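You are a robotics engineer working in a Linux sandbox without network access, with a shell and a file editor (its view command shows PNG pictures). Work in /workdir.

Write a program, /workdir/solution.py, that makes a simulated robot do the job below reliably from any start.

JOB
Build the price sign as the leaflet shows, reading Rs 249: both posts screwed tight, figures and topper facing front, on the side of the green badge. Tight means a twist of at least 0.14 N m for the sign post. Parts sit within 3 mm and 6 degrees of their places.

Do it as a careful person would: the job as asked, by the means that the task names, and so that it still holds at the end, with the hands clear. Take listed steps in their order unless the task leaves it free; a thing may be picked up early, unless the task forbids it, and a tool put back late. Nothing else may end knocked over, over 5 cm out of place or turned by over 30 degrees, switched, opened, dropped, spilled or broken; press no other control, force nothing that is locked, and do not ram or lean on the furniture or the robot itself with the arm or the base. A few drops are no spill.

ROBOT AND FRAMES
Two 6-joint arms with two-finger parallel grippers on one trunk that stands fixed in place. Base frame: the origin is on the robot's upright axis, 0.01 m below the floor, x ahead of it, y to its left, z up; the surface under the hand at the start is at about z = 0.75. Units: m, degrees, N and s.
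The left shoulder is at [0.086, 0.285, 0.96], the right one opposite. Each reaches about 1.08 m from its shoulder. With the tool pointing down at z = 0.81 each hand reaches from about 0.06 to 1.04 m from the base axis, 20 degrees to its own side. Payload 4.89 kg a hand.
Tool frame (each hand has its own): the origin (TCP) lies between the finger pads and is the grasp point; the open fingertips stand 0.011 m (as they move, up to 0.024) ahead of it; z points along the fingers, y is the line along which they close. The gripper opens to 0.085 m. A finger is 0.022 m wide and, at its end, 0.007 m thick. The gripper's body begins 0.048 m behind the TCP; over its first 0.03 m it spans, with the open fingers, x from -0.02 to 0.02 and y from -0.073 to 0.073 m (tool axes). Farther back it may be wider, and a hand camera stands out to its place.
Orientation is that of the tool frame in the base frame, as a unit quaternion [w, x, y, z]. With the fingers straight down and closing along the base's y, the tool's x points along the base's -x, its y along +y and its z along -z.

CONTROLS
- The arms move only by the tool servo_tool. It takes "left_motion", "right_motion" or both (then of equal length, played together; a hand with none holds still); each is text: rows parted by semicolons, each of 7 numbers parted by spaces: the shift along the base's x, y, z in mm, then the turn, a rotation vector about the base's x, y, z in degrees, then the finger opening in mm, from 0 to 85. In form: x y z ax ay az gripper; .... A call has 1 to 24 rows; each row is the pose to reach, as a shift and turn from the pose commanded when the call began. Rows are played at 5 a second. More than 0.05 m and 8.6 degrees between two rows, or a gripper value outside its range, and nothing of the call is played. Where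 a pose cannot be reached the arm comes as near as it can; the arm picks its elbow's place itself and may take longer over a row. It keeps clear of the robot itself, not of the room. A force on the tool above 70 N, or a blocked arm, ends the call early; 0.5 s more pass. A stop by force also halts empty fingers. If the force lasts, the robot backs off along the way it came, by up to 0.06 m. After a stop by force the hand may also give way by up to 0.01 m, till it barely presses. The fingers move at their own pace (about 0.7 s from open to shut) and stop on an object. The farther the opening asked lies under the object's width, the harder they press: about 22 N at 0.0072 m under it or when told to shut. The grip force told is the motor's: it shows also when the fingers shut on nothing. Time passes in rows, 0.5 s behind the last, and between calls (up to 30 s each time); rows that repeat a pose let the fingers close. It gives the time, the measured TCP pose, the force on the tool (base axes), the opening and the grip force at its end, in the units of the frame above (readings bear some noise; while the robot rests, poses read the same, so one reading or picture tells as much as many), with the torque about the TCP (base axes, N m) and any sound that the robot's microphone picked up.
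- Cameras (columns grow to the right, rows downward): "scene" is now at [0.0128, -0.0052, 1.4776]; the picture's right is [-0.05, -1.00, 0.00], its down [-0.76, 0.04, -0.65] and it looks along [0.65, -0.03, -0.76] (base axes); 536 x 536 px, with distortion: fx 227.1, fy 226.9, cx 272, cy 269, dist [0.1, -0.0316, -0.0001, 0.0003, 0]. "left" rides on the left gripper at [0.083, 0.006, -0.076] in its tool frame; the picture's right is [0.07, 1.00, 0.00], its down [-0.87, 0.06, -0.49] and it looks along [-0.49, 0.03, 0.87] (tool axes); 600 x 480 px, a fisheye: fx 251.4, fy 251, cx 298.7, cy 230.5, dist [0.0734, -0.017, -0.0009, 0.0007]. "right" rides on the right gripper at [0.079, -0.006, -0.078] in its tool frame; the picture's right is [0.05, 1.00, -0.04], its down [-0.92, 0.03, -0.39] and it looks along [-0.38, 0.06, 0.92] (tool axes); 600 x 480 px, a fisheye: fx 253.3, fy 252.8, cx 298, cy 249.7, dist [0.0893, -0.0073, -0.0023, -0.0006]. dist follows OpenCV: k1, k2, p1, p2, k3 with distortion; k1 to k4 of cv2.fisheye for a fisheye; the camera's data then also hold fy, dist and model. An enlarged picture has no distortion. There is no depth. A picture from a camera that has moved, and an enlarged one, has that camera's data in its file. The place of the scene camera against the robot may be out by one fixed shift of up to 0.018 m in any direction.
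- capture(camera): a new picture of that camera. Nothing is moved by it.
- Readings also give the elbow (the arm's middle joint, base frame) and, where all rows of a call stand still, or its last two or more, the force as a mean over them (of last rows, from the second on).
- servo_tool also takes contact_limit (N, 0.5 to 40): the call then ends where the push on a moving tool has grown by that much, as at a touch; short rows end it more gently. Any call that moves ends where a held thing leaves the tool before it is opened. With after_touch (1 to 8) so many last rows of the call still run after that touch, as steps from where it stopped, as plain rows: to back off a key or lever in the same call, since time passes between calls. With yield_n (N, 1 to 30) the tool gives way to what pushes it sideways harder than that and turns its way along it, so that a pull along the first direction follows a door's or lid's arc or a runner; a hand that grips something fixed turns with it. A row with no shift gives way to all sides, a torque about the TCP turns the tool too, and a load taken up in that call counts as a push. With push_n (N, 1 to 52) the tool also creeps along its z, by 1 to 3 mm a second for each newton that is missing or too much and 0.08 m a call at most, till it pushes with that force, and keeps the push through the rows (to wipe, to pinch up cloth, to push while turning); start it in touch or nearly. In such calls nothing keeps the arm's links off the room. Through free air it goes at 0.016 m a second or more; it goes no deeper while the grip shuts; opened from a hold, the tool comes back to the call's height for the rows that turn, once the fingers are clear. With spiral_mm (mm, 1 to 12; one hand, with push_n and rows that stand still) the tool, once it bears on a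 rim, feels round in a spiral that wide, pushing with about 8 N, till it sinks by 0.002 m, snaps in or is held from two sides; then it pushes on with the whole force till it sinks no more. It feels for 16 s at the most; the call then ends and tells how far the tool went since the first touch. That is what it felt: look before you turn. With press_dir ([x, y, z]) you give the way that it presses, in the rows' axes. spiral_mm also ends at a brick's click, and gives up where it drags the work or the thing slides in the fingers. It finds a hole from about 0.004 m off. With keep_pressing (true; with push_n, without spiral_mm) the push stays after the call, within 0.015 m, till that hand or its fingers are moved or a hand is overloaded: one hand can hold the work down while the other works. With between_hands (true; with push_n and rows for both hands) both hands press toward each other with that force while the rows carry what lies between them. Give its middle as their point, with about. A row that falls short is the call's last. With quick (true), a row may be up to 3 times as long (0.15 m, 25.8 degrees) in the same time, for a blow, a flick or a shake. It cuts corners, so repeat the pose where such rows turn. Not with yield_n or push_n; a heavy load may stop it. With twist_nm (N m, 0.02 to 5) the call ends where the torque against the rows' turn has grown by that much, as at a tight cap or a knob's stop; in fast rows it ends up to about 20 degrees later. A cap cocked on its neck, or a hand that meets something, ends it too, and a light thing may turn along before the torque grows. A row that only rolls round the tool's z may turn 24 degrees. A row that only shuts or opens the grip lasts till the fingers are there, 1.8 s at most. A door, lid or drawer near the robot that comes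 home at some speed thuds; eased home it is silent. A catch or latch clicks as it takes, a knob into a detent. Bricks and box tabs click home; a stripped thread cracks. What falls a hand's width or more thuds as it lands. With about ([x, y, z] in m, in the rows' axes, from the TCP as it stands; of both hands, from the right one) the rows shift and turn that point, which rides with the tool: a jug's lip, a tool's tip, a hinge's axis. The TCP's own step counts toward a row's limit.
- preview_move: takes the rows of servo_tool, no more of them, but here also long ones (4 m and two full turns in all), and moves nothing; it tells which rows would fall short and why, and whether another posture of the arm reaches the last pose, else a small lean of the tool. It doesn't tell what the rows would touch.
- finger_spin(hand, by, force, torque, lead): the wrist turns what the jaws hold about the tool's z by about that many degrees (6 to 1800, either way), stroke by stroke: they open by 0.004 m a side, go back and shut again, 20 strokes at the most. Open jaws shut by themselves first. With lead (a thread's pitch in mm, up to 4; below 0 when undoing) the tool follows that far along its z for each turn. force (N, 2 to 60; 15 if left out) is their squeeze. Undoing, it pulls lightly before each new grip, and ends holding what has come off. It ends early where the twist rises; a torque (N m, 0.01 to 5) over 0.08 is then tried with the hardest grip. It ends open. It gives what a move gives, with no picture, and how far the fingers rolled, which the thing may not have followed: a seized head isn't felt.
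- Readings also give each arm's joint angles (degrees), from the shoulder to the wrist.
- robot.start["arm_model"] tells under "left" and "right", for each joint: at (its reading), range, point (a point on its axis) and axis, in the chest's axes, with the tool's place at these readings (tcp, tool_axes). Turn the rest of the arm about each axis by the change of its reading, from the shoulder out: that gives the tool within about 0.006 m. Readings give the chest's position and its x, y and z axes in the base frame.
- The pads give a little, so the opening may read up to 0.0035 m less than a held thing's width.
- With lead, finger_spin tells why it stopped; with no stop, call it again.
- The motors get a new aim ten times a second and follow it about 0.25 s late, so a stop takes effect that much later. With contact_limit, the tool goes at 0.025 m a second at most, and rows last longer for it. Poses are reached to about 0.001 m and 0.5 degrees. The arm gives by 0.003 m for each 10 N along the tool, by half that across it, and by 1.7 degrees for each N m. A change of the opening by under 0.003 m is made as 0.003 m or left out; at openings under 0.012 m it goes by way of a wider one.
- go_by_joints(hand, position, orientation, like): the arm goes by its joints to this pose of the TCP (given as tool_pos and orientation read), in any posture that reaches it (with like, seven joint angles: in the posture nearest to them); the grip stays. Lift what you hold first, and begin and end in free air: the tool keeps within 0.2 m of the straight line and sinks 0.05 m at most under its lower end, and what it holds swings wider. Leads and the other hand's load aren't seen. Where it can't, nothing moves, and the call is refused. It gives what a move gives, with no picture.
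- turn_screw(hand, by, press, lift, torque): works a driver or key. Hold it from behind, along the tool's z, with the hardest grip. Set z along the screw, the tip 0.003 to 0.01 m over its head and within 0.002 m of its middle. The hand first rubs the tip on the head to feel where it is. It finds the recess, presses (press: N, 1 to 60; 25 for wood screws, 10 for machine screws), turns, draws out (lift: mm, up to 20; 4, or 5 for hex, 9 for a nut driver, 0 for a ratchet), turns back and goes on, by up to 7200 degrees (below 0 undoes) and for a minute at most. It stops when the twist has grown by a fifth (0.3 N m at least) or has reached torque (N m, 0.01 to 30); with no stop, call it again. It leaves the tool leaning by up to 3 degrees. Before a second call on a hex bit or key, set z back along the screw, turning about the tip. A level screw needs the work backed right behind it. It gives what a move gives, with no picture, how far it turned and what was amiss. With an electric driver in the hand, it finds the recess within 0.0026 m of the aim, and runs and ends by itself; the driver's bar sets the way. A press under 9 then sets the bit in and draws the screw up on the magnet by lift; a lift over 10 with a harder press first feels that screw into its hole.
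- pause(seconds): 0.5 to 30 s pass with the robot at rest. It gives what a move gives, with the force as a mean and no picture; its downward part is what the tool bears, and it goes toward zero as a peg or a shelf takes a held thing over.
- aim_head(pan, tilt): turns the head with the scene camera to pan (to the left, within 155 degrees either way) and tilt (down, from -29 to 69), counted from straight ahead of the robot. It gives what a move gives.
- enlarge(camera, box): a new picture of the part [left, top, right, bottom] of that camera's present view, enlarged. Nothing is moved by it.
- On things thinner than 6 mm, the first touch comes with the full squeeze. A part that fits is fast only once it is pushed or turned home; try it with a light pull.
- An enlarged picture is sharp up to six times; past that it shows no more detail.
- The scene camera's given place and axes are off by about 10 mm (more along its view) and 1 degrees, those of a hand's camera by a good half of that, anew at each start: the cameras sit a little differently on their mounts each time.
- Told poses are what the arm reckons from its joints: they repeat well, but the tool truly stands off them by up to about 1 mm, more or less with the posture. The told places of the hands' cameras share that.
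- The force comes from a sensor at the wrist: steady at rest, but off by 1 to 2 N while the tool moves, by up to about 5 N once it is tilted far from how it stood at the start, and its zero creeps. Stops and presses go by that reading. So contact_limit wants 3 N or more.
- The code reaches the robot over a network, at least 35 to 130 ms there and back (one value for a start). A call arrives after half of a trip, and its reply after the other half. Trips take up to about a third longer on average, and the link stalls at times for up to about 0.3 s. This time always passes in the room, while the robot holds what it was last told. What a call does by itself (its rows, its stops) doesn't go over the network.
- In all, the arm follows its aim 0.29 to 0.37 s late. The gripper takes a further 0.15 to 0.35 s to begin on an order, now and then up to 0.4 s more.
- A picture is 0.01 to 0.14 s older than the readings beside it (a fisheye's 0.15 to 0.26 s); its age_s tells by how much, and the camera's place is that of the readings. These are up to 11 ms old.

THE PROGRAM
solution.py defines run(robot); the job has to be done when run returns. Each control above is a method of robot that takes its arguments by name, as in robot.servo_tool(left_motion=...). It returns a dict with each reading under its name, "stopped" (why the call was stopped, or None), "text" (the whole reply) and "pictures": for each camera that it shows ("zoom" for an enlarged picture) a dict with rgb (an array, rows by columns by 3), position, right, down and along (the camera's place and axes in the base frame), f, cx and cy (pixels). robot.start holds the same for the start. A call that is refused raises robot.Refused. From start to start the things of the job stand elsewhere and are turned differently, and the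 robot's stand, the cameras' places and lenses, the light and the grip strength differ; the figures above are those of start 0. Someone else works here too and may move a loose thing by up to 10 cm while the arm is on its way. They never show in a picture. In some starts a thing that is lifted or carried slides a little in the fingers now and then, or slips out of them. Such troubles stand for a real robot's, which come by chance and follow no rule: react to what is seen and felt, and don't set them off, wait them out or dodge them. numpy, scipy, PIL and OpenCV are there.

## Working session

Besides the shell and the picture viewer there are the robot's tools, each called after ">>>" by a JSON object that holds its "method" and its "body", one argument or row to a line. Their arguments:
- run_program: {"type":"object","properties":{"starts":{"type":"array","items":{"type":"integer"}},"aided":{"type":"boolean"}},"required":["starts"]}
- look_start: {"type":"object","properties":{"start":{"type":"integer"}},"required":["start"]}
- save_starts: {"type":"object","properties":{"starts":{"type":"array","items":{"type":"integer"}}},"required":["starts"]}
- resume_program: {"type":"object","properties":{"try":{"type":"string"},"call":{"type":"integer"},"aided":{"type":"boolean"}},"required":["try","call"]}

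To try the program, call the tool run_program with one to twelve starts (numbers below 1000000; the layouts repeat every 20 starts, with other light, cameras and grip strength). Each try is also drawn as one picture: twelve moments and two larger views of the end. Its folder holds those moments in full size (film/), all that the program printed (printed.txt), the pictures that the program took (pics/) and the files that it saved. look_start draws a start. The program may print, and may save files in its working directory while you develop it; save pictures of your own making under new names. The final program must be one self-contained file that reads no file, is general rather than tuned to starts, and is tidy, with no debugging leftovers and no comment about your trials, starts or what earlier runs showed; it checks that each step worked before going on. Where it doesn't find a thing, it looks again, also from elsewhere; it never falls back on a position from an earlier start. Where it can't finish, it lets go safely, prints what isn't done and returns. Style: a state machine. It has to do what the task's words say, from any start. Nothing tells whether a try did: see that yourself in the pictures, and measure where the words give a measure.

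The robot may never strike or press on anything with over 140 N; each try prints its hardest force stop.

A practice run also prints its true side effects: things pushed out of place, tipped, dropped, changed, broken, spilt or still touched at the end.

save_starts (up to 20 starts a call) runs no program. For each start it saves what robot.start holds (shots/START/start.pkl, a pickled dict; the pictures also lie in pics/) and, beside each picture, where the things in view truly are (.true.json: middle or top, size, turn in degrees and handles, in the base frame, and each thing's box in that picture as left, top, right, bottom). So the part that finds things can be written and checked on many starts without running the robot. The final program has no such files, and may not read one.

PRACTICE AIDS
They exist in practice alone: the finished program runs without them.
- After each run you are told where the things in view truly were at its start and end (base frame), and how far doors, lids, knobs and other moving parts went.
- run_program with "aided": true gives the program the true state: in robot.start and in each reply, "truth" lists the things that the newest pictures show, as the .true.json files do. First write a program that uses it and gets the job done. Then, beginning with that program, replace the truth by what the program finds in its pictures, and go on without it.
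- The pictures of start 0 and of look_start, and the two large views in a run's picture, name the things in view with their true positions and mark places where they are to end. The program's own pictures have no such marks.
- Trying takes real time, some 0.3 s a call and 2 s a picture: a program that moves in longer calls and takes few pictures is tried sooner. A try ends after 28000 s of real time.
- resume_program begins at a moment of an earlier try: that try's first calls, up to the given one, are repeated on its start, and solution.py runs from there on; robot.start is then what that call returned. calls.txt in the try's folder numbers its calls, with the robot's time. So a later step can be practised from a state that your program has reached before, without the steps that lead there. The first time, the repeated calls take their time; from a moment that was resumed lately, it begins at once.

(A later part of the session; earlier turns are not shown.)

```bash
cd /workdir && cp -r src keep/src_021 && wc -l src/*.py && ls
```

```text
   104 src/10_geometry.py
   261 src/20_shapes.py
   276 src/30_vision.py
   209 src/35_search.py
   135 src/37_scene.py
   239 src/40_arm.py
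   147 src/45_plan.py
   181 src/47_hands.py
   534 src/50_job.py
  2086 total
dev
keep
pics
runs
shots
solution.py
src
start0
view
```

```bash
cd /workdir && cat src/50_job.py
```

```text
# ----------------------------------------------------------------------------
# The job, as a state machine. Each state's method returns the next state.
# ----------------------------------------------------------------------------

class State(enum.Enum):
    FIND_FOOT = "find_foot"
    CALIBRATE = "calibrate"
    FIND_PART = "find_part"
    SEARCH = "search"
    REACH = "reach"
    DRAG = "drag"
    PICK = "pick"
    READ = "read"
    HAND_OVER = "hand_over"
    ALIGN = "align"
    INSERT = "insert"
    CHECK = "check"
    SCREW = "screw"
    RECOVER = "recover"
    TRACK_PART = "track_part"
    PUT_DOWN = "put_down"
    FINISH = "finish"
    END = "end"


class Job:
    """Goes through the leaflet's steps, each from FIND_PART to CHECK. A setback leads to RECOVER."""

    HOLDERS = [(225, 10), (-225, 10)]
    STATIONS = list(itertools.product((-450, -225, 0, 225, 450), (140, 10, -140, -280)))
    MOST_SETBACKS, MOST_WITH_ONE_HOLD = 12, 3
    ROUND_THE_POST = 36.0
    TIGHT_NM, TWIST_NOISE_NM = 0.14, 0.025

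    def __init__(self, robot):
        self.robot = robot
        self.hands = Hands(robot)
        self.calibrated = False
        self.steps = list(STEPS)
        self.setbacks = self.setbacks_before_hold = 0
        self.arm = self.hands.arms[0]
        self.part = self.grasp = self.taken_from = None
        self.lost_at, self.searched, self.missed_grips = {}, set(), []
        self.tight = self.carried = False

    def run(self):
        state = State.FIND_FOOT
        while state is not State.END:
            try:
                state = getattr(self, state.value)()
            except (Setback, self.robot.Refused, ValueError) as setback:
                print(f"Setback in {state.value}: {setback}")
                self.setbacks += 1
                state = State.RECOVER if self.setbacks < self.MOST_SETBACKS + 4 else State.END
        print("Not done: " + ", ".join(step.name for step in self.steps) if self.steps else "The sign is built.")

    # The present step.

    @property
    def scene(self):
        return self.hands.scene

    @property
    def helper(self):
        return self.hands.other(self.arm)

    @property
    def step(self):
        return self.steps[0]

    @property
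    def depth(self):
        return self.scene.scale * self.step.depth

    @property
    def carriers(self):
        return [thing for thing in self.scene.sign if thing.kind in self.step.carriers]

    @property
    def gives_up(self):
        return self.setbacks > self.MOST_SETBACKS

    def seat(self, height=0.0):
        """The present part's place, or a pose so much above it."""
        carrier = self.carriers[0]
        base = FRAME_SEAT if carrier.kind == "frame" else 0.0
        return carrier.pose @ shift(self.scene.scale * np.array([self.step.x, 0, self.step.z - base]) + height * Z)

    def height_over_seat(self):
        return (inverse(self.seat()) @ self.part.pose)[2, 3]

    def tool_over_seat(self, height, arm=None, grasp=None):
        """The tool's pose with the part so high above its place. A post may be turned at will."""
        arm = arm or self.arm
        hold = grasp.pose if grasp else inverse(arm.in_hand)
        spin = arm.outward - heading(self.seat() @ hold) if self.step.kind == "post" else 0.0
        return self.seat(height) @ turn(spin * Z) @ hold

    def can_insert(self, arm, grasp):
        return grasp.final and arm.reaches(*(self.tool_over_seat(height, arm, grasp) for height in (0, self.depth + 6)))

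    def is_over_seat(self):
        *sideways, height = place(inverse(self.seat()) @ self.part.pose)
        return self.grasp.final and np.hypot(*sideways) < 15 and height > -5

    def is_in_seat(self):
        return self.is_over_seat() and self.height_over_seat() < self.depth - 4

    # The states.

    def find_foot(self):
        """Finds the badge and lays the job frame under the foot; after a setback, the other way round."""
        for view in self.hands.overviews():
            ways = [foot for foot, _ in find_badge(view, self.hands.TABLE_Z + 20)]
            if ways:
                foot = ways[self.setbacks % 2]
                self.scene.foot.pose = turn(180 * (foot[0, 1] < 0) * Z)
                for arm in self.hands.arms:
                    arm.job = foot @ self.scene.foot.pose
                return State.CALIBRATE
        raise Setback("the badge is not in sight")

    def calibrate(self):
        """Ties both hand cameras to the foot, and takes stock on either side of it."""
        scale = np.mean([self.hands.calibrate(arm) for arm in self.hands.arms])
        left, right = self.hands.arms
        if distance(place(left.job), place(right.job)) > 5:
            raise Setback("the arms do not agree on where the foot is")
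        self.hands.scene = Scene(scale, self.scene.foot.pose)
        self.calibrated, self.setbacks = True, 0
        self.hands.find_leaflet()
        for station in self.HOLDERS:
            self.hands.survey(station)
        return State.FIND_PART

    def find_part(self):
        """Chooses the step's part and the way to take it."""
        parts = self.candidates()
        if not parts:
            return State.SEARCH
        if not self.choose_among(parts):
            self.hands.survey(parts[0].middle, fallen=True, closely=True)
            if not self.choose_among(self.candidates()):
                return self.put_off_step()
        if not self.scene.knows_round(self.part.middle):
            self.hands.survey(self.part.middle, fallen=True)
            return State.FIND_PART
        return State.REACH

    def search(self):
        """Looks at another stretch of the table, near to where the part should be; after all, at each more closely."""
        likely = self.lost_at.get(self.step.kind, self.HOLDERS[self.step.kind != "tile"])
        looks = set(itertools.product(self.STATIONS, (False, True))) - self.searched
        if not looks:
            print(f"The {self.step.name} is nowhere to be seen.")
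            return State.FINISH
        station, closely = min(looks, key=lambda look: distance(look[0], likely) + 400 * look[1])
        self.searched.add((station, closely))
        self.hands.survey(station, fallen=True, closely=closely)
        return State.FIND_PART

    def reach(self):
        """Makes sure from close by that the part is still there, and brings the fingers to it."""
        arm, part, grasp = self.arm, self.part, self.grasp
        self.hands.park(self.helper)
        self.hands.travel(arm, standoff(part, part.pose @ grasp.pose))
        if not self.hands.confirms(arm, part):
            self.scene.loose.remove(part)
            raise Setback(f"the {self.step.name} is no longer where it was")
        if part.lies_flat:
            part.pose = part.levelled().pose
        goal = part.pose @ grasp.pose
        self.missed_grips.append(goal)
        arm.grip(grasp.opening)
        if arm.feel(standoff(part, goal, 38), goal):
            raise Setback(f"the hand met something on its way to the {self.step.name}")
        return State.PICK if grasp.width else State.DRAG

    def drag(self):
        """Draws a flat part that is hemmed in out into the open."""
        arm, way = self.arm, way_to_drag(self.arm, self.scene, self.part, self.grasp)
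        if way is None:
            raise Setback(f"there is no way out for the {self.step.name}")
        arm.feel(shift(-6 * Z) @ arm.aim, step=1.5)
        arm.wipe(way)
        self.part.pose = shift(way) @ self.part.pose
        arm.move(shift(5 * Z) @ arm.aim, roughly=True)
        arm.let_go(70)
        return State.TRACK_PART

    def pick(self):
        """Grips the part and lifts it."""
        arm, part, grasp = self.arm, self.part, self.grasp
        if part.lies_flat and part.kind != "frame" and grasp.width > 30:
            arm.feel_for_ground(grasp.width)
            grasp = grasp._replace(pose=inverse(part.pose) @ arm.pose)
        self.taken_from = part.pose
        self.close_on(arm, grasp)
        self.scene.loose.remove(part)
        if arm.feel(*way_out(arm, self.scene), force=arm.TOUCH_N if self.scene.is_on_foot(part) else arm.PULL_N):
            arm.rest()
            arm.let_go(70)
            raise Setback(f"the {self.step.name} is stuck")
        self.searched, self.missed_grips = set(), []
        return self.carry_on()

    def read(self):
        """Looks at the print of a part that lay on its face."""
        self.hands.show_load(self.arm)
        self.read_part(self.measure_load())
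        if not self.part.label:
            raise Setback(f"the {self.part.kind} in the hand cannot be read")
        self.hands.park(self.helper)
        return self.carry_on()

    def hand_over(self):
        """Passes the part to the other hand, on its way to a hold by its top."""
        giver, taker, part = self.arm, self.helper, self.part
        pose, grasp = self.plan_hand_over()
        self.hands.travel(giver, pose)
        self.hands.travel(taker, part.pose @ grasp.pose @ shift(-75 * Z))
        view = self.measure_load()[1]
        goal = shift(place(taker.pose @ taker.mount) - view.eye) @ part.pose @ grasp.pose
        if not taker.is_at(goal @ shift(-75 * Z), 15, 8):
            raise Setback(f"the {self.step.name} has slid in the fingers")
        taker.grip(grasp.opening + 6)
        if taker.feel(goal @ shift(-60 * Z), goal):
            raise Setback("the hands met something as they closed in")
        self.close_on(taker, grasp)
        self.taken_from = shift(part.twin_at(self.taken_from).middle * (1, 1, 0))
        giver.let_go(70)
        self.hands.park(giver)
        return self.carry_on()

    def align(self):
        """Brings the part just over its place, by what both hands see.

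        There the topper hides the frame, which is therefore measured while the topper is still to one side.
        """
        arm, near, hides_place = self.arm, self.depth + 6, self.part.kind == "topper"
        if not self.is_over_seat():
            self.hands.travel(arm, shift(-30 * hides_place * Y) @ self.tool_over_seat(self.depth + 45), roughly=True)
        self.watch_seat()
        self.read_part(self.measure_load(self.carriers))
        if self.carry_on() is not State.ALIGN:
            raise Setback(f"the {self.part.kind} in the hand is not as it seemed")
        for _ in range(4):
            if self.is_in_seat() or arm.is_at(self.tool_over_seat(near), 3, 2):
                return State.INSERT
            height = self.height_over_seat()
            arm.feel(shift(max(0.0, near - height) * Z) @ arm.aim,
                     self.tool_over_seat(max(height, near + 3)), self.tool_over_seat(near))
            self.measure_load(() if hides_place else self.carriers)
        raise Setback(f"the {self.step.name} does not line up with its place")

    def insert(self):
        """Lowers the part and presses it home; if it catches on the rim, feels round for the way in."""
        arm, down = self.arm, -self.seat()[:3, 2]
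        home = THREAD_LENGTH if self.part.kind == "post" else 0.0
        entry = min(self.depth + 2, self.height_over_seat())
        against_sag = shift((place(arm.aim @ arm.in_hand) - place(self.part.pose)) * (0.6, 0.6, 0))
        arm.feel(*(against_sag @ self.tool_over_seat(height) for height in (entry, home - 2.5)), step=2)
        if self.height_over_seat() > home + 1.5:
            arm.press(down)
        if self.height_over_seat() > home + 1.5:
            self.measure_load(self.carriers)
        if home + 1.5 < self.height_over_seat() < self.depth + 2.5:
            arm.press(down, spiral_mm=2)
            arm.press(down)
        if not self.is_in_seat():
            raise Setback(f"the {self.step.name} did not go in")
        self.scene.sign.append(self.part)
        arm.let_go(45)
        return State.CHECK

    def check(self):
        """Looks whether the part sits in its place, from two sides if need be. If it does not, it is taken anew."""
        self.carried = False
        self.hands.travel(self.arm, self.tool_over_seat(45, grasp=self.grasp), roughly=True)
        if not any(self.sits_in_place(attempt) for attempt in range(2)):
            if not self.tight:
                self.scene.sign.remove(self.part)
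            raise Setback(f"the {self.step.name} does not sit in its place")
        if self.part.kind == "post" and not self.tight:
            return State.SCREW
        self.steps.pop(0)
        self.part, self.tight, self.setbacks = None, False, 0
        return State.FIND_PART if self.steps else State.FINISH

    def screw(self):
        """Runs the post down its thread by the shaft, then tightens it by its wider base."""
        arm, height = self.arm, np.clip(self.height_over_seat(), 0, THREAD_LENGTH)
        for _ in range(7):
            self.take_post(height + 41 * self.scene.scale, -160)
            stopped = arm.roll(320, lead=THREAD_PITCH, twist_nm=0.1)
            height = max(0.0, height - THREAD_PITCH * (arm.roll_of(arm.pose) + 160) / 360)
            arm.grip(self.ROUND_THE_POST)
            if stopped and self.tighten(height):
                self.tight = True
                arm.let_go(75)
                return State.CHECK
        raise Setback(f"the {self.step.name} does not get tight")

    def recover(self):
        """Frees the hands, and works out from where the step goes on."""
        if not self.calibrated:
            return State.END if self.gives_up else State.FIND_FOOT
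        for arm in (self.helper, self.arm):
            arm.rest()
            if not arm.load and arm.opening < 85:
                arm.let_go(70)
        if self.arm.load:
            self.hands.park(self.helper)
            hopeless = self.gives_up or self.setbacks > self.setbacks_before_hold + self.MOST_WITH_ONE_HOLD
            return State.PUT_DOWN if hopeless else self.carry_on()
        if self.gives_up or not self.steps:
            return State.FINISH
        if self.part in self.scene.sign:
            return State.CHECK
        return State.TRACK_PART if self.part else State.FIND_PART

    def track_part(self):
        """Looks closely where the part was last known to be. One that fell over its place may have gone home."""
        part = self.part
        if self.carried and self.is_over_seat():
            self.scene.sign.append(part)
            return State.CHECK
        self.part, self.tight, self.carried = None, False, False
        self.lost_at[part.kind] = part.middle[:2]
        self.hands.park(self.arm)
        self.hands.watch(self.helper, place(self.seat()))
        self.hands.follow_sign(self.helper)
        self.hands.survey(part.middle, fallen=True, closely=True, hint=None if part in self.scene.loose else part)
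        return State.FIND_PART

    def put_down(self):
        """Sets a wrong part down where it came from; one that is badly held, on the open table."""
        arm, part = self.arm, self.part
        goal = self.taken_from @ inverse(arm.in_hand)
        if part.label in (None, self.step.label):
            spots = place(self.scene.foot.pose) + [(x * arm.side, -190, -BOARD_THICKNESS) for x in (0, 130, 260)]
            moves = [shift(spot - (*part.middle[:2], part.bottom)) for spot in spots]
            goal = max(moves, key=lambda move: self.scene.room_for(part.twin_at(shift(20 * Z) @ move @ part.pose))) @ arm.pose
        self.hands.park(self.helper)
        self.hands.travel(arm, shift(50 * Z) @ goal, roughly=True)
        arm.feel(shift(-40 * Z) @ goal, step=3)
        self.carried, self.setbacks = False, self.setbacks + 1
        arm.let_go(70)
        return State.FINISH if self.gives_up else State.TRACK_PART

    def finish(self):
        """Takes both hands clear."""
        for arm in (self.helper, self.arm):
            self.hands.park(arm)
        return State.END

    # Choosing and taking.

    def candidates(self):
        """The loose parts that are the step's part, or else may be."""
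        parts = [thing for thing in self.scene.loose if thing.kind == self.step.kind]
        for part in parts:
            if not any(other.label == self.step.label for other in parts):
                self.hands.read(part)
        return [part for part in parts if part.label == self.step.label] or [part for part in parts if not part.label]

    def choose_among(self, parts):
        """Picks out the part, the arm and the hold that keep best clear of other things. False if there is none."""
        best = -np.inf
        for cost, part, arm, grasp in sorted(self.options(parts), key=lambda option: option[0]):
            if 7 - cost <= best:
                break
            room = room_to_take(arm, self.scene, part, grasp)
            merit = min(room, 5) + min(room, 20) / 10 - cost
            if room > 0.5 and merit > best:
                passes = self.hand_overs_needed(part, arm, grasp)
                if merit - 3 * max(0, passes - 1) > best:
                    best, self.arm, self.part, self.grasp = merit - 3 * max(0, passes - 1), arm, part, grasp
        return best > -np.inf

    def options(self, parts):
        """The holds from above that are in reach, each with its cost, its part and its arm."""
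        for part in parts:
            beside_the_foot = not self.scene.is_on_foot(part)
            for grasp in itertools.chain(all_grasps(part.kind, self.scene), presses(part) if part.lies_flat else ()):
                pose = part.pose @ grasp.pose
                missed = sum(distance(place(pose), place(other)) < 15 and abs(pose[:3, 1] @ other[:3, 1]) > 0.9
                             for other in self.missed_grips)
                cost = grasp.cost + slant(pose) / 15 + 8 * (not grasp.final) + 10 * beside_the_foot + 3 * missed
                for further, arm in enumerate(self.hands.nearest_first(part.middle)):
                    if slant(pose) < 56 and arm.overreach(pose) < 18 and grasp.final == self.can_insert(arm, grasp):
                        camera_inward = grasp.final and grasp.pose[0, 0] * arm.side < 0
                        yield cost + 3 * further + 0.5 * camera_inward + arm.overreach(pose) / 4, part, arm, grasp

    def hand_overs_needed(self, part, arm, grasp):
        """How often the part has to change hands before it can be put in; infinite if twice is not enough."""
        if self.can_insert(arm, grasp):
            return 0
        if not grasp.width:
            return np.inf if way_to_drag(arm, self.scene, part, grasp) is None else 1
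        return next((1 if taken.final else 2 for taken in self.next_grasps(part, arm, grasp)), np.inf)

    def next_grasps(self, part, giver, given, directly=False):
        """The holds with which the other hand can take the part over: to put it in, or else to hand it back."""
        taker = self.hands.other(giver)
        grasps = sorted((grasp for grasp in all_grasps(part.kind, self.scene) if grasp.plain),
                        key=lambda grasp: grasp.cost + abs(grasp.pose[:3, 1] @ given.pose[:3, 1]))
        for taken in grasps:
            if self.can_insert(taker, taken) and fit_together(giver, given, taker, taken):
                yield taken
        for taken in () if directly else grasps:
            if (not taken.final and fit_together(giver, given, taker, taken)
                    and any(self.next_grasps(part, taker, taken, directly=True))):
                yield taken

    def plan_hand_over(self):
        """A pose in which the hand offers the part to the other hand, both leaning alike, and that hand's hold."""
        giver, taker, part = self.arm, self.helper, self.part
        given = self.grasp._replace(pose=inverse(giver.in_hand))
        for grasp in self.next_grasps(part, giver, given):
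            coming = (giver.in_hand @ grasp.pose)[:3, 2]
            offer = pose_from(0 * Z, -Z, -giver.side * X) @ inverse(pose_from(0 * Z, Z + coming, Z - coming))
            for height, ahead, swing in itertools.product((110, 150, 200, 260), (150, 210, 100), (0, -20, 20, -40, 40)):
                pose = shift(place(self.scene.foot.pose) + (0, -ahead, height)) @ turn(swing * Z) @ offer
                offered = part.twin_at(pose @ giver.in_hand)
                hold = offered.pose @ grasp.pose
                bodies = (offered, giver.gripper_at(pose, 85), taker.gripper_at(hold, 85))
                if (giver.reaches(pose) and taker.reaches(hold, hold @ shift(-75 * Z))
                        and min(map(self.scene.room_for, bodies)) > 25):
                    return pose, grasp
        raise Setback("the hands cannot meet")

    def put_off_step(self):
        """The tiles may go in in any order, so one that is hemmed in waits till the others are out of its way."""
        step, self.part = self.steps.pop(0), None
        self.steps.insert(sum(step.kind == other.kind == "tile" for other in self.steps), step)
        raise Setback(f"there is no room to grip the {step.name}")

    def close_on(self, arm, grasp):
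        arm.grip(0)
        if not 0.55 * grasp.width < arm.width < grasp.width + 2:
            raise Setback(f"the fingers did not close on the {self.step.name}")
        self.arm, self.grasp, self.carried, self.setbacks_before_hold = arm, grasp, True, self.setbacks
        self.part.pose = arm.pose @ inverse(grasp.pose)
        arm.hold(self.part)

    def carry_on(self):
        """The state that is due for the part in the hand."""
        if self.part.label != self.step.label:
            return State.PUT_DOWN if self.part.label else State.READ
        return State.ALIGN if self.can_insert(self.arm, self.grasp) else State.HAND_OVER

    # Measuring.

    def watch_seat(self, attempt=0):
        self.hands.watch(self.helper, place(self.seat(self.depth)), self.setbacks + attempt)
        if self.hands.follow_sign(self.helper):
            self.hands.park(self.helper)
            raise Setback("the sign has been moved")

    def measure_load(self, carriers=()):
        """Measures how the part sits in the fingers, and where its carriers are. Returns the views."""
        arm, part = self.arm, self.part
        beyond = self.seat() if carriers else shift(self.hands.MOST_SLIDE * arm.pose[:3, 2]) @ part.pose
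        views = self.hands.views_of(arm, np.vstack([part.corners, part.twin_at(beyond).corners]))
        part.pose, pads = arm.pose @ inverse(self.grasp.pose), arm.pose @ shift(12 * Z)
        settle_slid(part, views, pads, self.scene.but(part))
        for axis in (Z, X, Y) if part.kind == "frame" else ():
            twin = settle(part.turned_over(axis), views, (2, 1, 2, 0.4, 2, 0.5), self.scene.but(part), pads)
            if twin.support > part.support + 0.1:
                self.note_turned(inverse(part.pose) @ part.turned_over(axis).pose)
                part.pose, part.support = twin.pose, twin.support
        support = settle_together(part, pads, (1.5, 0.7, 1.5, 0.4, 2.0, 0.5), carriers, views,
                                  self.scene.but(part, *carriers))
        if part.support < 0.5:
            raise Setback(f"the {self.step.name} cannot be made out in the fingers")
        arm.hold(part)
        if support < 0.35:
            raise Setback(f"the place for the {self.step.name} cannot be made out")
        return views

    def sits_in_place(self, attempt):
        """Measures the part that has been let go against its carriers."""
        part = self.part
        self.watch_seat(attempt)
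        part.pose, axes = self.seat(), self.seat(part.shape.middle[2])
        views = self.hands.views_of(self.arm, np.vstack([part.corners, part.corners + self.depth * Z]))
        settle_slid(part, views, axes, self.scene.but(part))
        settle_together(part, axes, (1, 1, 3, 1, 2, 1), self.carriers, views, self.scene.but(part, *self.carriers))
        *sideways, proud = apply(inverse(self.seat(part.shape.middle[2])), part.middle)
        if part.kind == "post" and not self.tight:
            proud -= THREAD_LENGTH
        return part.support > 0.45 and np.hypot(*sideways) < 3.5 and proud < 2.2 and lean(part.pose) < 3.5

    def read_part(self, views):
        """Reads the held tile or topper, which may turn out to be the other way round, or another step's."""
        if self.step.label:
            before = self.part.pose
            self.scene.read(self.part, views)
            self.note_turned(inverse(before) @ self.part.pose)
            self.steps.sort(key=lambda step: step.label != self.part.label)

    def note_turned(self, flip):
        """The held part has turned out to be another way round than it seemed."""
        self.grasp = self.grasp._replace(pose=inverse(flip) @ self.grasp.pose, final=self.grasp.final and flip[2, 2] > 0)
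        self.taken_from, self.arm.in_hand = self.taken_from @ flip, self.arm.in_hand @ flip

    # Screwing.

    def take_post(self, tips_height, roll):
        """Grips the post on its stud, with the last joint at roll. Returns the twist read before the grip."""
        arm = self.arm
        arm.opening = self.ROUND_THE_POST
        arm.roll(roll - arm.roll_of(arm.aim))
        arm.feel(arm.rolled(self.seat(tips_height + fingertip(20)) @ from_above(0 * Z, 0), roll))
        free = arm.twist
        arm.grip(0)
        if arm.width < 10:
            raise Setback(f"the {self.step.name} is not on its stud")
        return free

    def tighten(self, height):
        """Turns on by small steps. True once the post has borne more than the twist that counts as tight."""
        arm, twists = self.arm, []
        free = self.take_post(height + self.scene.scale * POST_TOP - 71, -40)
        while len(twists) < 20 and sum(twist > self.TIGHT_NM + 2 * self.TWIST_NOISE_NM for twist in twists) < 2:
            arm.roll(4, step=2)
            twists.append(arm.twist - free)
        arm.grip(self.ROUND_THE_POST)
        return max(twists) > self.TIGHT_NM + self.TWIST_NOISE_NM


def run(robot):
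    Job(robot).run()
```

```bash
cd /workdir && cat src/40_arm.py src/47_hands.py
```

```text
# ----------------------------------------------------------------------------
# The arms. Poses are given in the job frame: its origin lies under the foot's
# middle, x runs along the price, y away from the badge and z up.
# ----------------------------------------------------------------------------

class Setback(Exception):
    """A step did not work out."""


def from_above(at, side, tilt=0.0):
    """The tool pointing down with its camera at the bearing side; tilt leans it over to that side."""
    return shift(at) @ turn(side * Z) @ turn(tilt * Y) @ pose_from(0 * Z, -Z, X)


class Arm:
    ROW_MM, ROW_DEGREES, ROLL_DEGREES, MOST_ROWS = 45.0, 8.3, 23.0, 24
    TOUCH_N, PRESS_N, PULL_N = 4.5, 9.0, 18.0

    def __init__(self, robot, name, readings):
        self.robot, self.name, self.readings = robot, name, readings
        self.side = -1 if name == "left" else 1
        self.outward = 90 - 90 * self.side
        self.load, self.in_hand = None, np.eye(4)
        self.job = np.eye(4)
        self.mount_error = np.eye(4)
        self.commanded = self.told
        self.opening = 85.0
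        self.lens = robot.capture(camera=name)["pictures"][name]
        self.told_mount = inverse(self.told) @ camera_pose(self.lens)
        model = robot.start["arm_model"][name]
        points, axes = 1000 * np.array(model["point"]), np.array(model["axis"])
        self.shoulder = points[0] + 1000 * np.array(robot.start["chest position"])
        self.sideways = (points[5] - points[0]) @ axes[1]
        links = [np.linalg.norm(np.cross(points[b] - points[a], axes[1])) for a, b in ((1, 3), (3, 4))]
        self.most_stretch = sum(links) - 8
        self.wrist_link = abs((points[6] - points[5]) @ axes[5])
        self.hand_length = abs((1000 * np.array(model["tcp"]) - points[5]) @ axes[6])
        self.roll_limit = model["range"][6][1] - 5

    # Readings.

    def follow_load(self):
        """Moves the held thing along with the hand, as long as it is between the fingers."""
        if self.load:
            self.load.pose = self.pose @ self.in_hand
            if self.width < 1.5:
                kind, self.load = self.load.kind, None
                raise Setback(f"the {kind} slipped out of the fingers")

    def hold(self, thing):
        """Notes that the thing, as it is now, rides with the hand."""
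        self.load, self.in_hand = thing, inverse(self.pose) @ thing.pose

    @property
    def told(self):
        w, *xyz = self.readings[self.name + "_orientation"]
        pose = shift(1000 * np.array(self.readings[self.name + "_tool_pos"]))
        pose[:3, :3] = Rotation.from_quat([*xyz, w]).as_matrix()
        return pose

    @property
    def pose(self):
        return inverse(self.job) @ self.told

    @property
    def aim(self):
        return inverse(self.job) @ self.commanded

    @property
    def mount(self):
        return self.told_mount @ self.mount_error

    @property
    def width(self):
        return 1000 * self.readings[self.name + "_width"]

    @property
    def twist(self):
        return self.readings[self.name + "_ft_torque"][2]

    @property
    def gripper(self):
        return self.gripper_at(self.pose, self.width)

    def gripper_at(self, pose, opening):
        return Thing("gripper", gripper_shape(round(opening), tuple(place(self.mount))), pose)

    # Kinematics.

    def wrist(self, pose):
        """The arm's stretch, the wrist's sideways bend, and the tool's pose with the last joint at zero."""
        told = self.job @ pose
        pointing = told[:3, 2]
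        span = place(told) - self.hand_length * pointing - self.shoulder
        plane = np.arctan2(span[1], span[0]) - np.arcsin(np.clip(self.sideways / np.hypot(*span[:2]), -1, 1))
        normal = np.array([-np.sin(plane), np.cos(plane), 0])
        outward = unit(np.cross(pointing, normal))
        stretch = np.linalg.norm(span - self.wrist_link * outward - self.sideways * normal)
        bend = np.degrees(np.arcsin(abs(pointing @ normal)))
        return stretch, bend, inverse(self.job) @ pose_from(place(told), pointing, -outward)

    def roll_of(self, pose):
        return heading(inverse(self.wrist(pose)[2]) @ pose)

    def rolled(self, pose, roll):
        return self.wrist(pose)[2] @ turn(roll * Z)

    def overreach(self, pose):
        """By how much the pose is too far for the arm; infinite if its joints forbid the pose."""
        stretch, bend, _ = self.wrist(pose)
        allowed = stretch > 170 and bend < 65 and abs(self.roll_of(pose)) < self.roll_limit
        return max(0.0, stretch - self.most_stretch) if allowed else np.inf

    def reaches(self, *poses):
        return not any(self.overreach(pose) for pose in poses)

    def within_reach(self, pose):
        """The pose, leant back towards the shoulder by as little as brings it into reach."""
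        axis = unit(np.cross(pose[:3, 2], place(pose) - apply(inverse(self.job), self.shoulder)))
        for _ in range(60):
            if self.wrist(pose)[0] <= self.most_stretch:
                break
            pose = nudged(pose, np.r_[0 * Z, 0.5 * axis])
        return pose

    def line(self, start, goal, step):
        """Rows along a straight line, turning the way that the last joint allows."""
        rolls = self.roll_of(start), self.roll_of(goal)
        needed = max(distance(place(start), place(goal)) / step, angle_between(start, goal) / self.ROW_DEGREES)
        while needed < 200:
            rows, count = [], int(needed + 0.999)
            for share in np.linspace(0, 1, count + 1)[1:]:
                between = (1 - share) * start + share * goal
                between[:3, 2] = unit(between[:3, 2])
                rows.append(self.within_reach(self.rolled(between, np.interp(share, (0, 1), rolls))))
            widest = max(map(angle_between, [start] + rows, rows), default=0.0)
            if widest <= self.ROW_DEGREES:
                return rows
            needed = max(count + 1, count * widest / self.ROW_DEGREES)
        raise Setback(f"the {self.name} arm has no smooth way to its goal")

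    def path(self, goals, step):
        stops = [self.aim, *map(self.within_reach, goals)]
        return [row for start, goal in zip(stops, stops[1:]) for row in self.line(start, goal, step)]

    # Moves.

    def play(self, rows, **options):
        """Plays poses as rows. Returns why the robot stopped early, or None."""
        for first in range(0, len(rows), self.MOST_ROWS):
            poses = [self.job @ row for row in rows[first:first + self.MOST_ROWS]]
            numbers = [(*(place(pose) - place(self.commanded)), *rotation_between(self.commanded, pose),
                        self.opening) for pose in poses]
            text = "; ".join(" ".join(f"{value:.3f}" for value in row) for row in numbers)
            self.readings.update(self.robot.servo_tool(**{self.name + "_motion": text}, **options))
            self.commanded, stopped = poses[-1], self.readings["stopped"]
            if stopped or "push_n" in options or not self.is_at(self.aim, 2.5, 1.5):
                self.commanded = self.told
            self.follow_load()
            if stopped or len(rows) > first + self.MOST_ROWS and not self.is_at(rows[first + len(poses) - 1], 2.5, 1.5):
                return stopped or "it fell short"
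        return None

    def is_at(self, goal, mm, degrees):
        return distance(place(self.pose), place(goal)) < mm and angle_between(self.pose, goal) < degrees

    def move(self, *goals, step=ROW_MM, roughly=False):
        """Moves through free air from pose to pose."""
        stopped = self.play(self.path(goals, step))
        if stopped or not (roughly or self.is_at(self.within_reach(goals[-1]), 5, 3)):
            self.rest()
            raise Setback(f"the {self.name} hand did not get there ({stopped or 'out of reach'})")

    def feel(self, *goals, step=5.0, force=TOUCH_N):
        """Moves gently from pose to pose; True if it was stopped by a touch before the end."""
        touched = self.play(self.path(goals, step), contact_limit=force)
        return bool(touched) and not self.is_at(self.within_reach(goals[-1]), 2.5, 3)

    def feel_for_ground(self, width):
        """Sets the open fingertips so that they will skim the ground as they shut to the width."""
        advance = fingertip(width) - fingertip(self.opening)
        self.feel(self.aim @ shift((advance + 6) * Z), step=1.5)
        self.play([self.aim @ shift(-max(advance, 1.1) * Z)])

    def press(self, direction, **options):
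        """Pushes firmly for three seconds, and follows as far as the push takes the tool."""
        self.play([self.aim] * 15, push_n=self.PRESS_N, press_dir=(self.job[:3, :3] @ direction).tolist(), **options)

    def wipe(self, way):
        """Moves along the way while bearing down lightly."""
        rows = [shift(share * way) @ self.aim for share in np.linspace(-0.25, 1, self.MOST_ROWS).clip(0)]
        self.play(rows, push_n=self.TOUCH_N, press_dir=(-Z).tolist())

    def roll(self, degrees, step=ROLL_DEGREES, lead=0.0, **options):
        """Turns clockwise about the tool's axis, advancing by lead a turn. Returns why it stopped, or None."""
        calls = int(np.ceil(abs(degrees) / 165))
        for _ in range(calls):
            count = int(np.ceil(abs(degrees) / calls / step))
            angles = degrees / calls * np.arange(1, count + 1) / count
            stopped = self.play([self.aim @ turn(angle * Z) @ shift(lead * angle / 360 * Z) for angle in angles],
                                **options)
            if stopped:
                return stopped
        return None

    def grip(self, opening):
        self.opening = float(np.clip(opening, 0, 85))
        self.play([self.aim])

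    def let_go(self, back):
        """Opens just enough, draws back along the fingers, and then opens wide."""
        self.load = None
        self.grip(self.opening or self.width + 12)
        self.move(self.aim @ shift(-back * Z), step=15, roughly=True)
        self.grip(85)

    def rest(self):
        self.readings.update(self.robot.pause(seconds=0.5))
        self.follow_load()

    def look(self, points, blockers=()):
        """An enlarged picture of the points; the arm has to be at rest."""
        box = zoom_box(self.lens, self.pose @ self.mount, points)
        picture = self.robot.enlarge(camera=self.name, box=box)["pictures"]["zoom"]
        pose = inverse(self.job) @ camera_pose(picture) @ self.mount_error
        return View(picture, pose, [self.gripper, *blockers])

    def viewpoint(self, eye, side, tilt=0.0):
        """A tool pose in reach that brings the camera to the eye, or as near as may be."""
        pose = from_above(eye, side, tilt) @ shift(-place(self.mount))
        homeward = unit((apply(inverse(self.job), self.shoulder) - eye) * (1, 1, 0))
        for _ in range(30):
            pose = self.rolled(pose, np.clip(self.roll_of(pose), 2 - self.roll_limit, self.roll_limit - 2))
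            if self.reaches(pose):
                break
            pose = shift((10 if self.wrist(pose)[0] > self.most_stretch / 2 else -10) * homeward) @ pose
        return pose


class Hands:
    """Both arms over the scene: how they get about, and how they look at it."""

    TABLE_Z = 750.0
    LOOSE_TOP = FOOT_TOP + TOPPER_TOP
    FARTHEST_EYE = np.array([500.0, 190.0, np.inf])
    NEAREST_EYE = 280.0
    MOST_SLIDE = 25.0

    def __init__(self, robot):
        readings = dict(robot.start)
        self.robot = robot
        self.arms = [Arm(robot, name, readings) for name in ("left", "right")]
        self.scene = Scene(1.0, np.eye(4))

    def other(self, arm):
        return self.arms[arm is self.arms[0]]

    def nearest_first(self, point):
        return sorted(self.arms, key=lambda arm: -arm.side * point[0])

    # Getting about.

    def travel(self, arm, goal, roughly=False):
        """Up, across above everything on the way, and down to the goal."""
        if arm.is_at(goal, 3, 2):
            return
        ends = (arm.aim, goal)
        way = [arm.aim, *arm.path([goal], 20)]
        top, hang = self.LOOSE_TOP, 35.0
        if self.scene.foot.clearance([place(pose) * (1, 1, 0) for pose in way]).min() < (200 if arm.load else 135):
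            top, hang = max(top, *(thing.top for thing in self.scene.sign)), 75.0
        if arm.load:
            hang = self.MOST_SLIDE + max(pose[2, 3] - arm.load.twin_at(pose @ arm.in_hand).bottom for pose in way)
        arm.move(*(shift(max(0.0, top + hang + 22 - end[2, 3]) * Z) @ end for end in ends), goal, roughly=roughly)

    def go_to_view(self, arm, eye, side, tilt=0.0):
        """Takes the camera to the eye, or as near as keeps it off the room and the robot's body."""
        eye = np.minimum(eye, self.FARTHEST_EYE)
        eye += max(0.0, self.NEAREST_EYE - apply(arm.job, eye)[0]) * arm.job[0, :3]
        pose = arm.viewpoint(eye, side, tilt)
        while self.scene.room_for(arm.gripper_at(pose, 85)) < 15:
            pose = shift(10 * Z) @ pose
        self.travel(arm, pose, roughly=True)

    def park(self, arm):
        self.go_to_view(arm, np.array([330.0 * arm.side, -260, 330]), -90)

    def watch(self, arm, point, attempt=0):
        """Puts the arm's camera before the point, on the robot's side; somewhere else for each attempt."""
        swing, height = ((22, 135), (50, 135), (35, 190))[attempt % 3]
        side = -90 + swing * arm.side
        self.go_to_view(arm, point + apply(turn(side * Z), (265, 0, height)), side, 50)

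    # Looking.

    def view_from(self, arm, eye, side, tilt, points):
        self.go_to_view(arm, np.array(eye, float), side, tilt)
        arm.rest()
        return arm.look(points, [self.other(arm).gripper])

    def views_of(self, arm, points):
        """The points as this hand and as the other hand see them."""
        arm.rest()
        return [one.look(block_round(points, 20), [self.other(one).gripper]) for one in (arm, self.other(arm))]

    def head_view(self, x, y):
        lens = self.robot.capture(camera="scene")["pictures"]["scene"]
        box = zoom_box(lens, camera_pose(lens), block((x, y, self.TABLE_Z), (220, 250, 0)))
        picture = self.robot.enlarge(camera="scene", box=box)["pictures"]["zoom"]
        return View(picture, camera_pose(picture))

    def overviews(self):
        """Views of the table in the base frame: from the head, again with the hands aside, then from each hand."""
        yield self.head_view(700, 0)
        for arm in self.arms:
            arm.job = np.eye(4)
            arm.move(shift(max(0.0, self.TABLE_Z + 300 - arm.aim[2, 3]) * Z) @ arm.aim,
                     from_above((450, -400 * arm.side, self.TABLE_Z + 300), 180), roughly=True)
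        for spot in ((700, 0), (450, 0), (650, 300), (650, -300)):
            yield self.head_view(*spot)
        for arm in self.arms:
            aside, spot = arm.aim, np.array([680, -100 * arm.side, self.TABLE_Z])
            arm.move(from_above(spot + 300 * Z, 180), roughly=True)
            arm.rest()
            view = arm.look(block(spot, (220, 220, 0)))
            arm.move(aside, roughly=True)
            yield view

    def calibrate(self, arm):
        """Ties the arm and its camera to the foot. Returns the kit's scale."""
        s, facing, views, corners = arm.side, self.scene.foot.pose, [], []
        self.park(self.other(arm))
        for *eye, side, tilt in ((150 * s, -30, 210, arm.outward, 25), (50 * s, -10, 210, arm.outward, 0),
                                 (100 * s, -50, 220, -90, 0), (0, -170, 170, -90, 35), (0, -60, 330, -90, 0),
                                 (0, 30, 220, -90, 0), (-100 * s, -50, 220, -90, 0),
                                 (-50 * s, -10, 210, 180 - arm.outward, 0)):
            view = self.view_from(arm, eye, side, tilt, block(FOOT_TOP * Z, (112, 55, 0)))
            for foot, pixels in find_badge(view, FOOT_TOP):
                if angle_between(foot, facing) < 60:
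                    views.append(view)
                    corners.append(pixels)
        if len(views) < 5:
            raise Setback(f"the {arm.name} camera does not see the badge")
        foot, mount_error, scale, support = calibrate(views, corners, arm.job @ facing)
        if support < 0.8:
            raise Setback(f"the {arm.name} camera's views of the foot do not agree")
        arm.job, arm.mount_error = foot @ inverse(facing), mount_error
        return scale

    def follow_sign(self, arm):
        """Looks at the badge from where the arm is. If the sign has moved, notes where to, and returns True."""
        foot, scale = self.scene.foot, self.scene.scale
        arm.rest()
        view = arm.look(block_round(foot.corners, 70), [self.other(arm).gripper])
        for pose, _ in find_badge(view, scale * BADGE_TOP):
            seen = foot.twin_at(pose @ shift((1 - scale) * BADGE.mean(0)))
            if (angle_between(seen.pose, foot.pose) < 90
                    and settle(seen, [view], (2.5, 2.5, 0, 0, 0, 3), self.scene.but(foot), restarts=6).support > 0.55
                    and np.abs(seen.corners - foot.corners).max() > 4):
                self.scene.move_sign(seen.pose)
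                return True
        return False

    def find_leaflet(self):
        arm = self.arms[-1]
        self.park(self.other(arm))
        behind = block((0, BOARD_BACK + 80, 0), (400, 90, 0))
        self.scene.bystanders = find_leaflet(self.view_from(arm, (0, 20, 380), -90, 0, behind))

    def survey(self, spot, fallen=False, closely=False, hint=None):
        """Looks down at the work surface round the spot from three sides; closely, also aslant from four."""
        centre = np.array([*spot[:2], 30.0])
        arm, patch = self.nearest_first(centre)[0], block(centre, (145, 145, 0))
        over_the_sign = self.scene.foot.clearance([centre])[0] < 100
        height = max(255, over_the_sign * (150 + max(thing.top for thing in self.scene.sign)))
        stands = [(90 - 75 * arm.side, 90, height, 0), (-90, 90, height, 0), (90 + 75 * arm.side, 90, height, 0)]
        stands += [(90 + swing * arm.side, 190, height - 50, 20) for swing in (45, 140, 220, 315) if closely]
        self.park(self.other(arm))
        views = [self.view_from(arm, centre + apply(turn(side * Z), (away, 0, up)), side, tilt, patch)
                 for side, away, up, tilt in stands]
        self.scene.update(views, centre, fallen, hint)

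    def confirms(self, arm, thing):
        """Looks at the thing from where the arm is, and notes its exact place. False if it is not there."""
        arm.rest()
        views, others = [arm.look(block_round(thing.corners, 15))], self.scene.but(thing)
        if settle(thing, views, (1.5, 1.5, 0.3, 0.2, 0.2, 2), others, restarts=3).support < 0.6:
            settle(thing, views, (1.5, 1.5, 0.3, 3, 3, 3), others, restarts=8)
        return thing.support > 0.5

    def read(self, thing):
        """Looks at the printed side of a tile or topper that stands on an edge, until it can be read."""
        arm = self.nearest_first(thing.middle)[0]
        for swing in (0, 30, -30, 180, 0):
            if thing.label or abs(thing.pose[2, 1]) > 0.4:
                return
            self.park(self.other(arm))
            side = bearing(-thing.pose[:3, 1]) + swing
            unread = [other for other in self.scene.unread() if distance(other.middle, thing.middle) < 130]
            eye = thing.middle + apply(turn(side * Z), (105, 0, 167))
            view = self.view_from(arm, eye, side, 0, np.vstack([other.corners for other in unread]))
            for other in unread:
                self.scene.read(other, [view])

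    def show_load(self, arm):
        """Turns the held part's front, unless it faces the palm, towards the other hand's camera."""
        spot = place(self.scene.foot.pose) + (0, -170, 220)
        front = -arm.in_hand[:3, 1]
        outward = inverse(pose_from(0 * Z, front if front[2] > -0.3 else -front, X + Y + Z))
        poses = [(pose_from(spot, apply(turn(side * Z) @ turn(dip * Y), X), Z) @ turn(spin * Z) @ outward, side)
                 for side in (90 + 70 * arm.side, 90 + 100 * arm.side)
                 for dip, spin in itertools.product((0, 20, 40), range(0, 360, 30))]
        poses = [(pose, side) for pose, side in poses if arm.reaches(pose)]
        if not poses:
            raise Setback(f"the {arm.name} hand cannot show what it holds")
        pose, side = min(poses, key=lambda shown: slant(shown[0]) + angle_between(arm.aim, shown[0]) / 50)
        self.travel(arm, pose)
        self.go_to_view(self.other(arm), spot + apply(turn(side * Z), (270, 0, 0)), side, 50)
```

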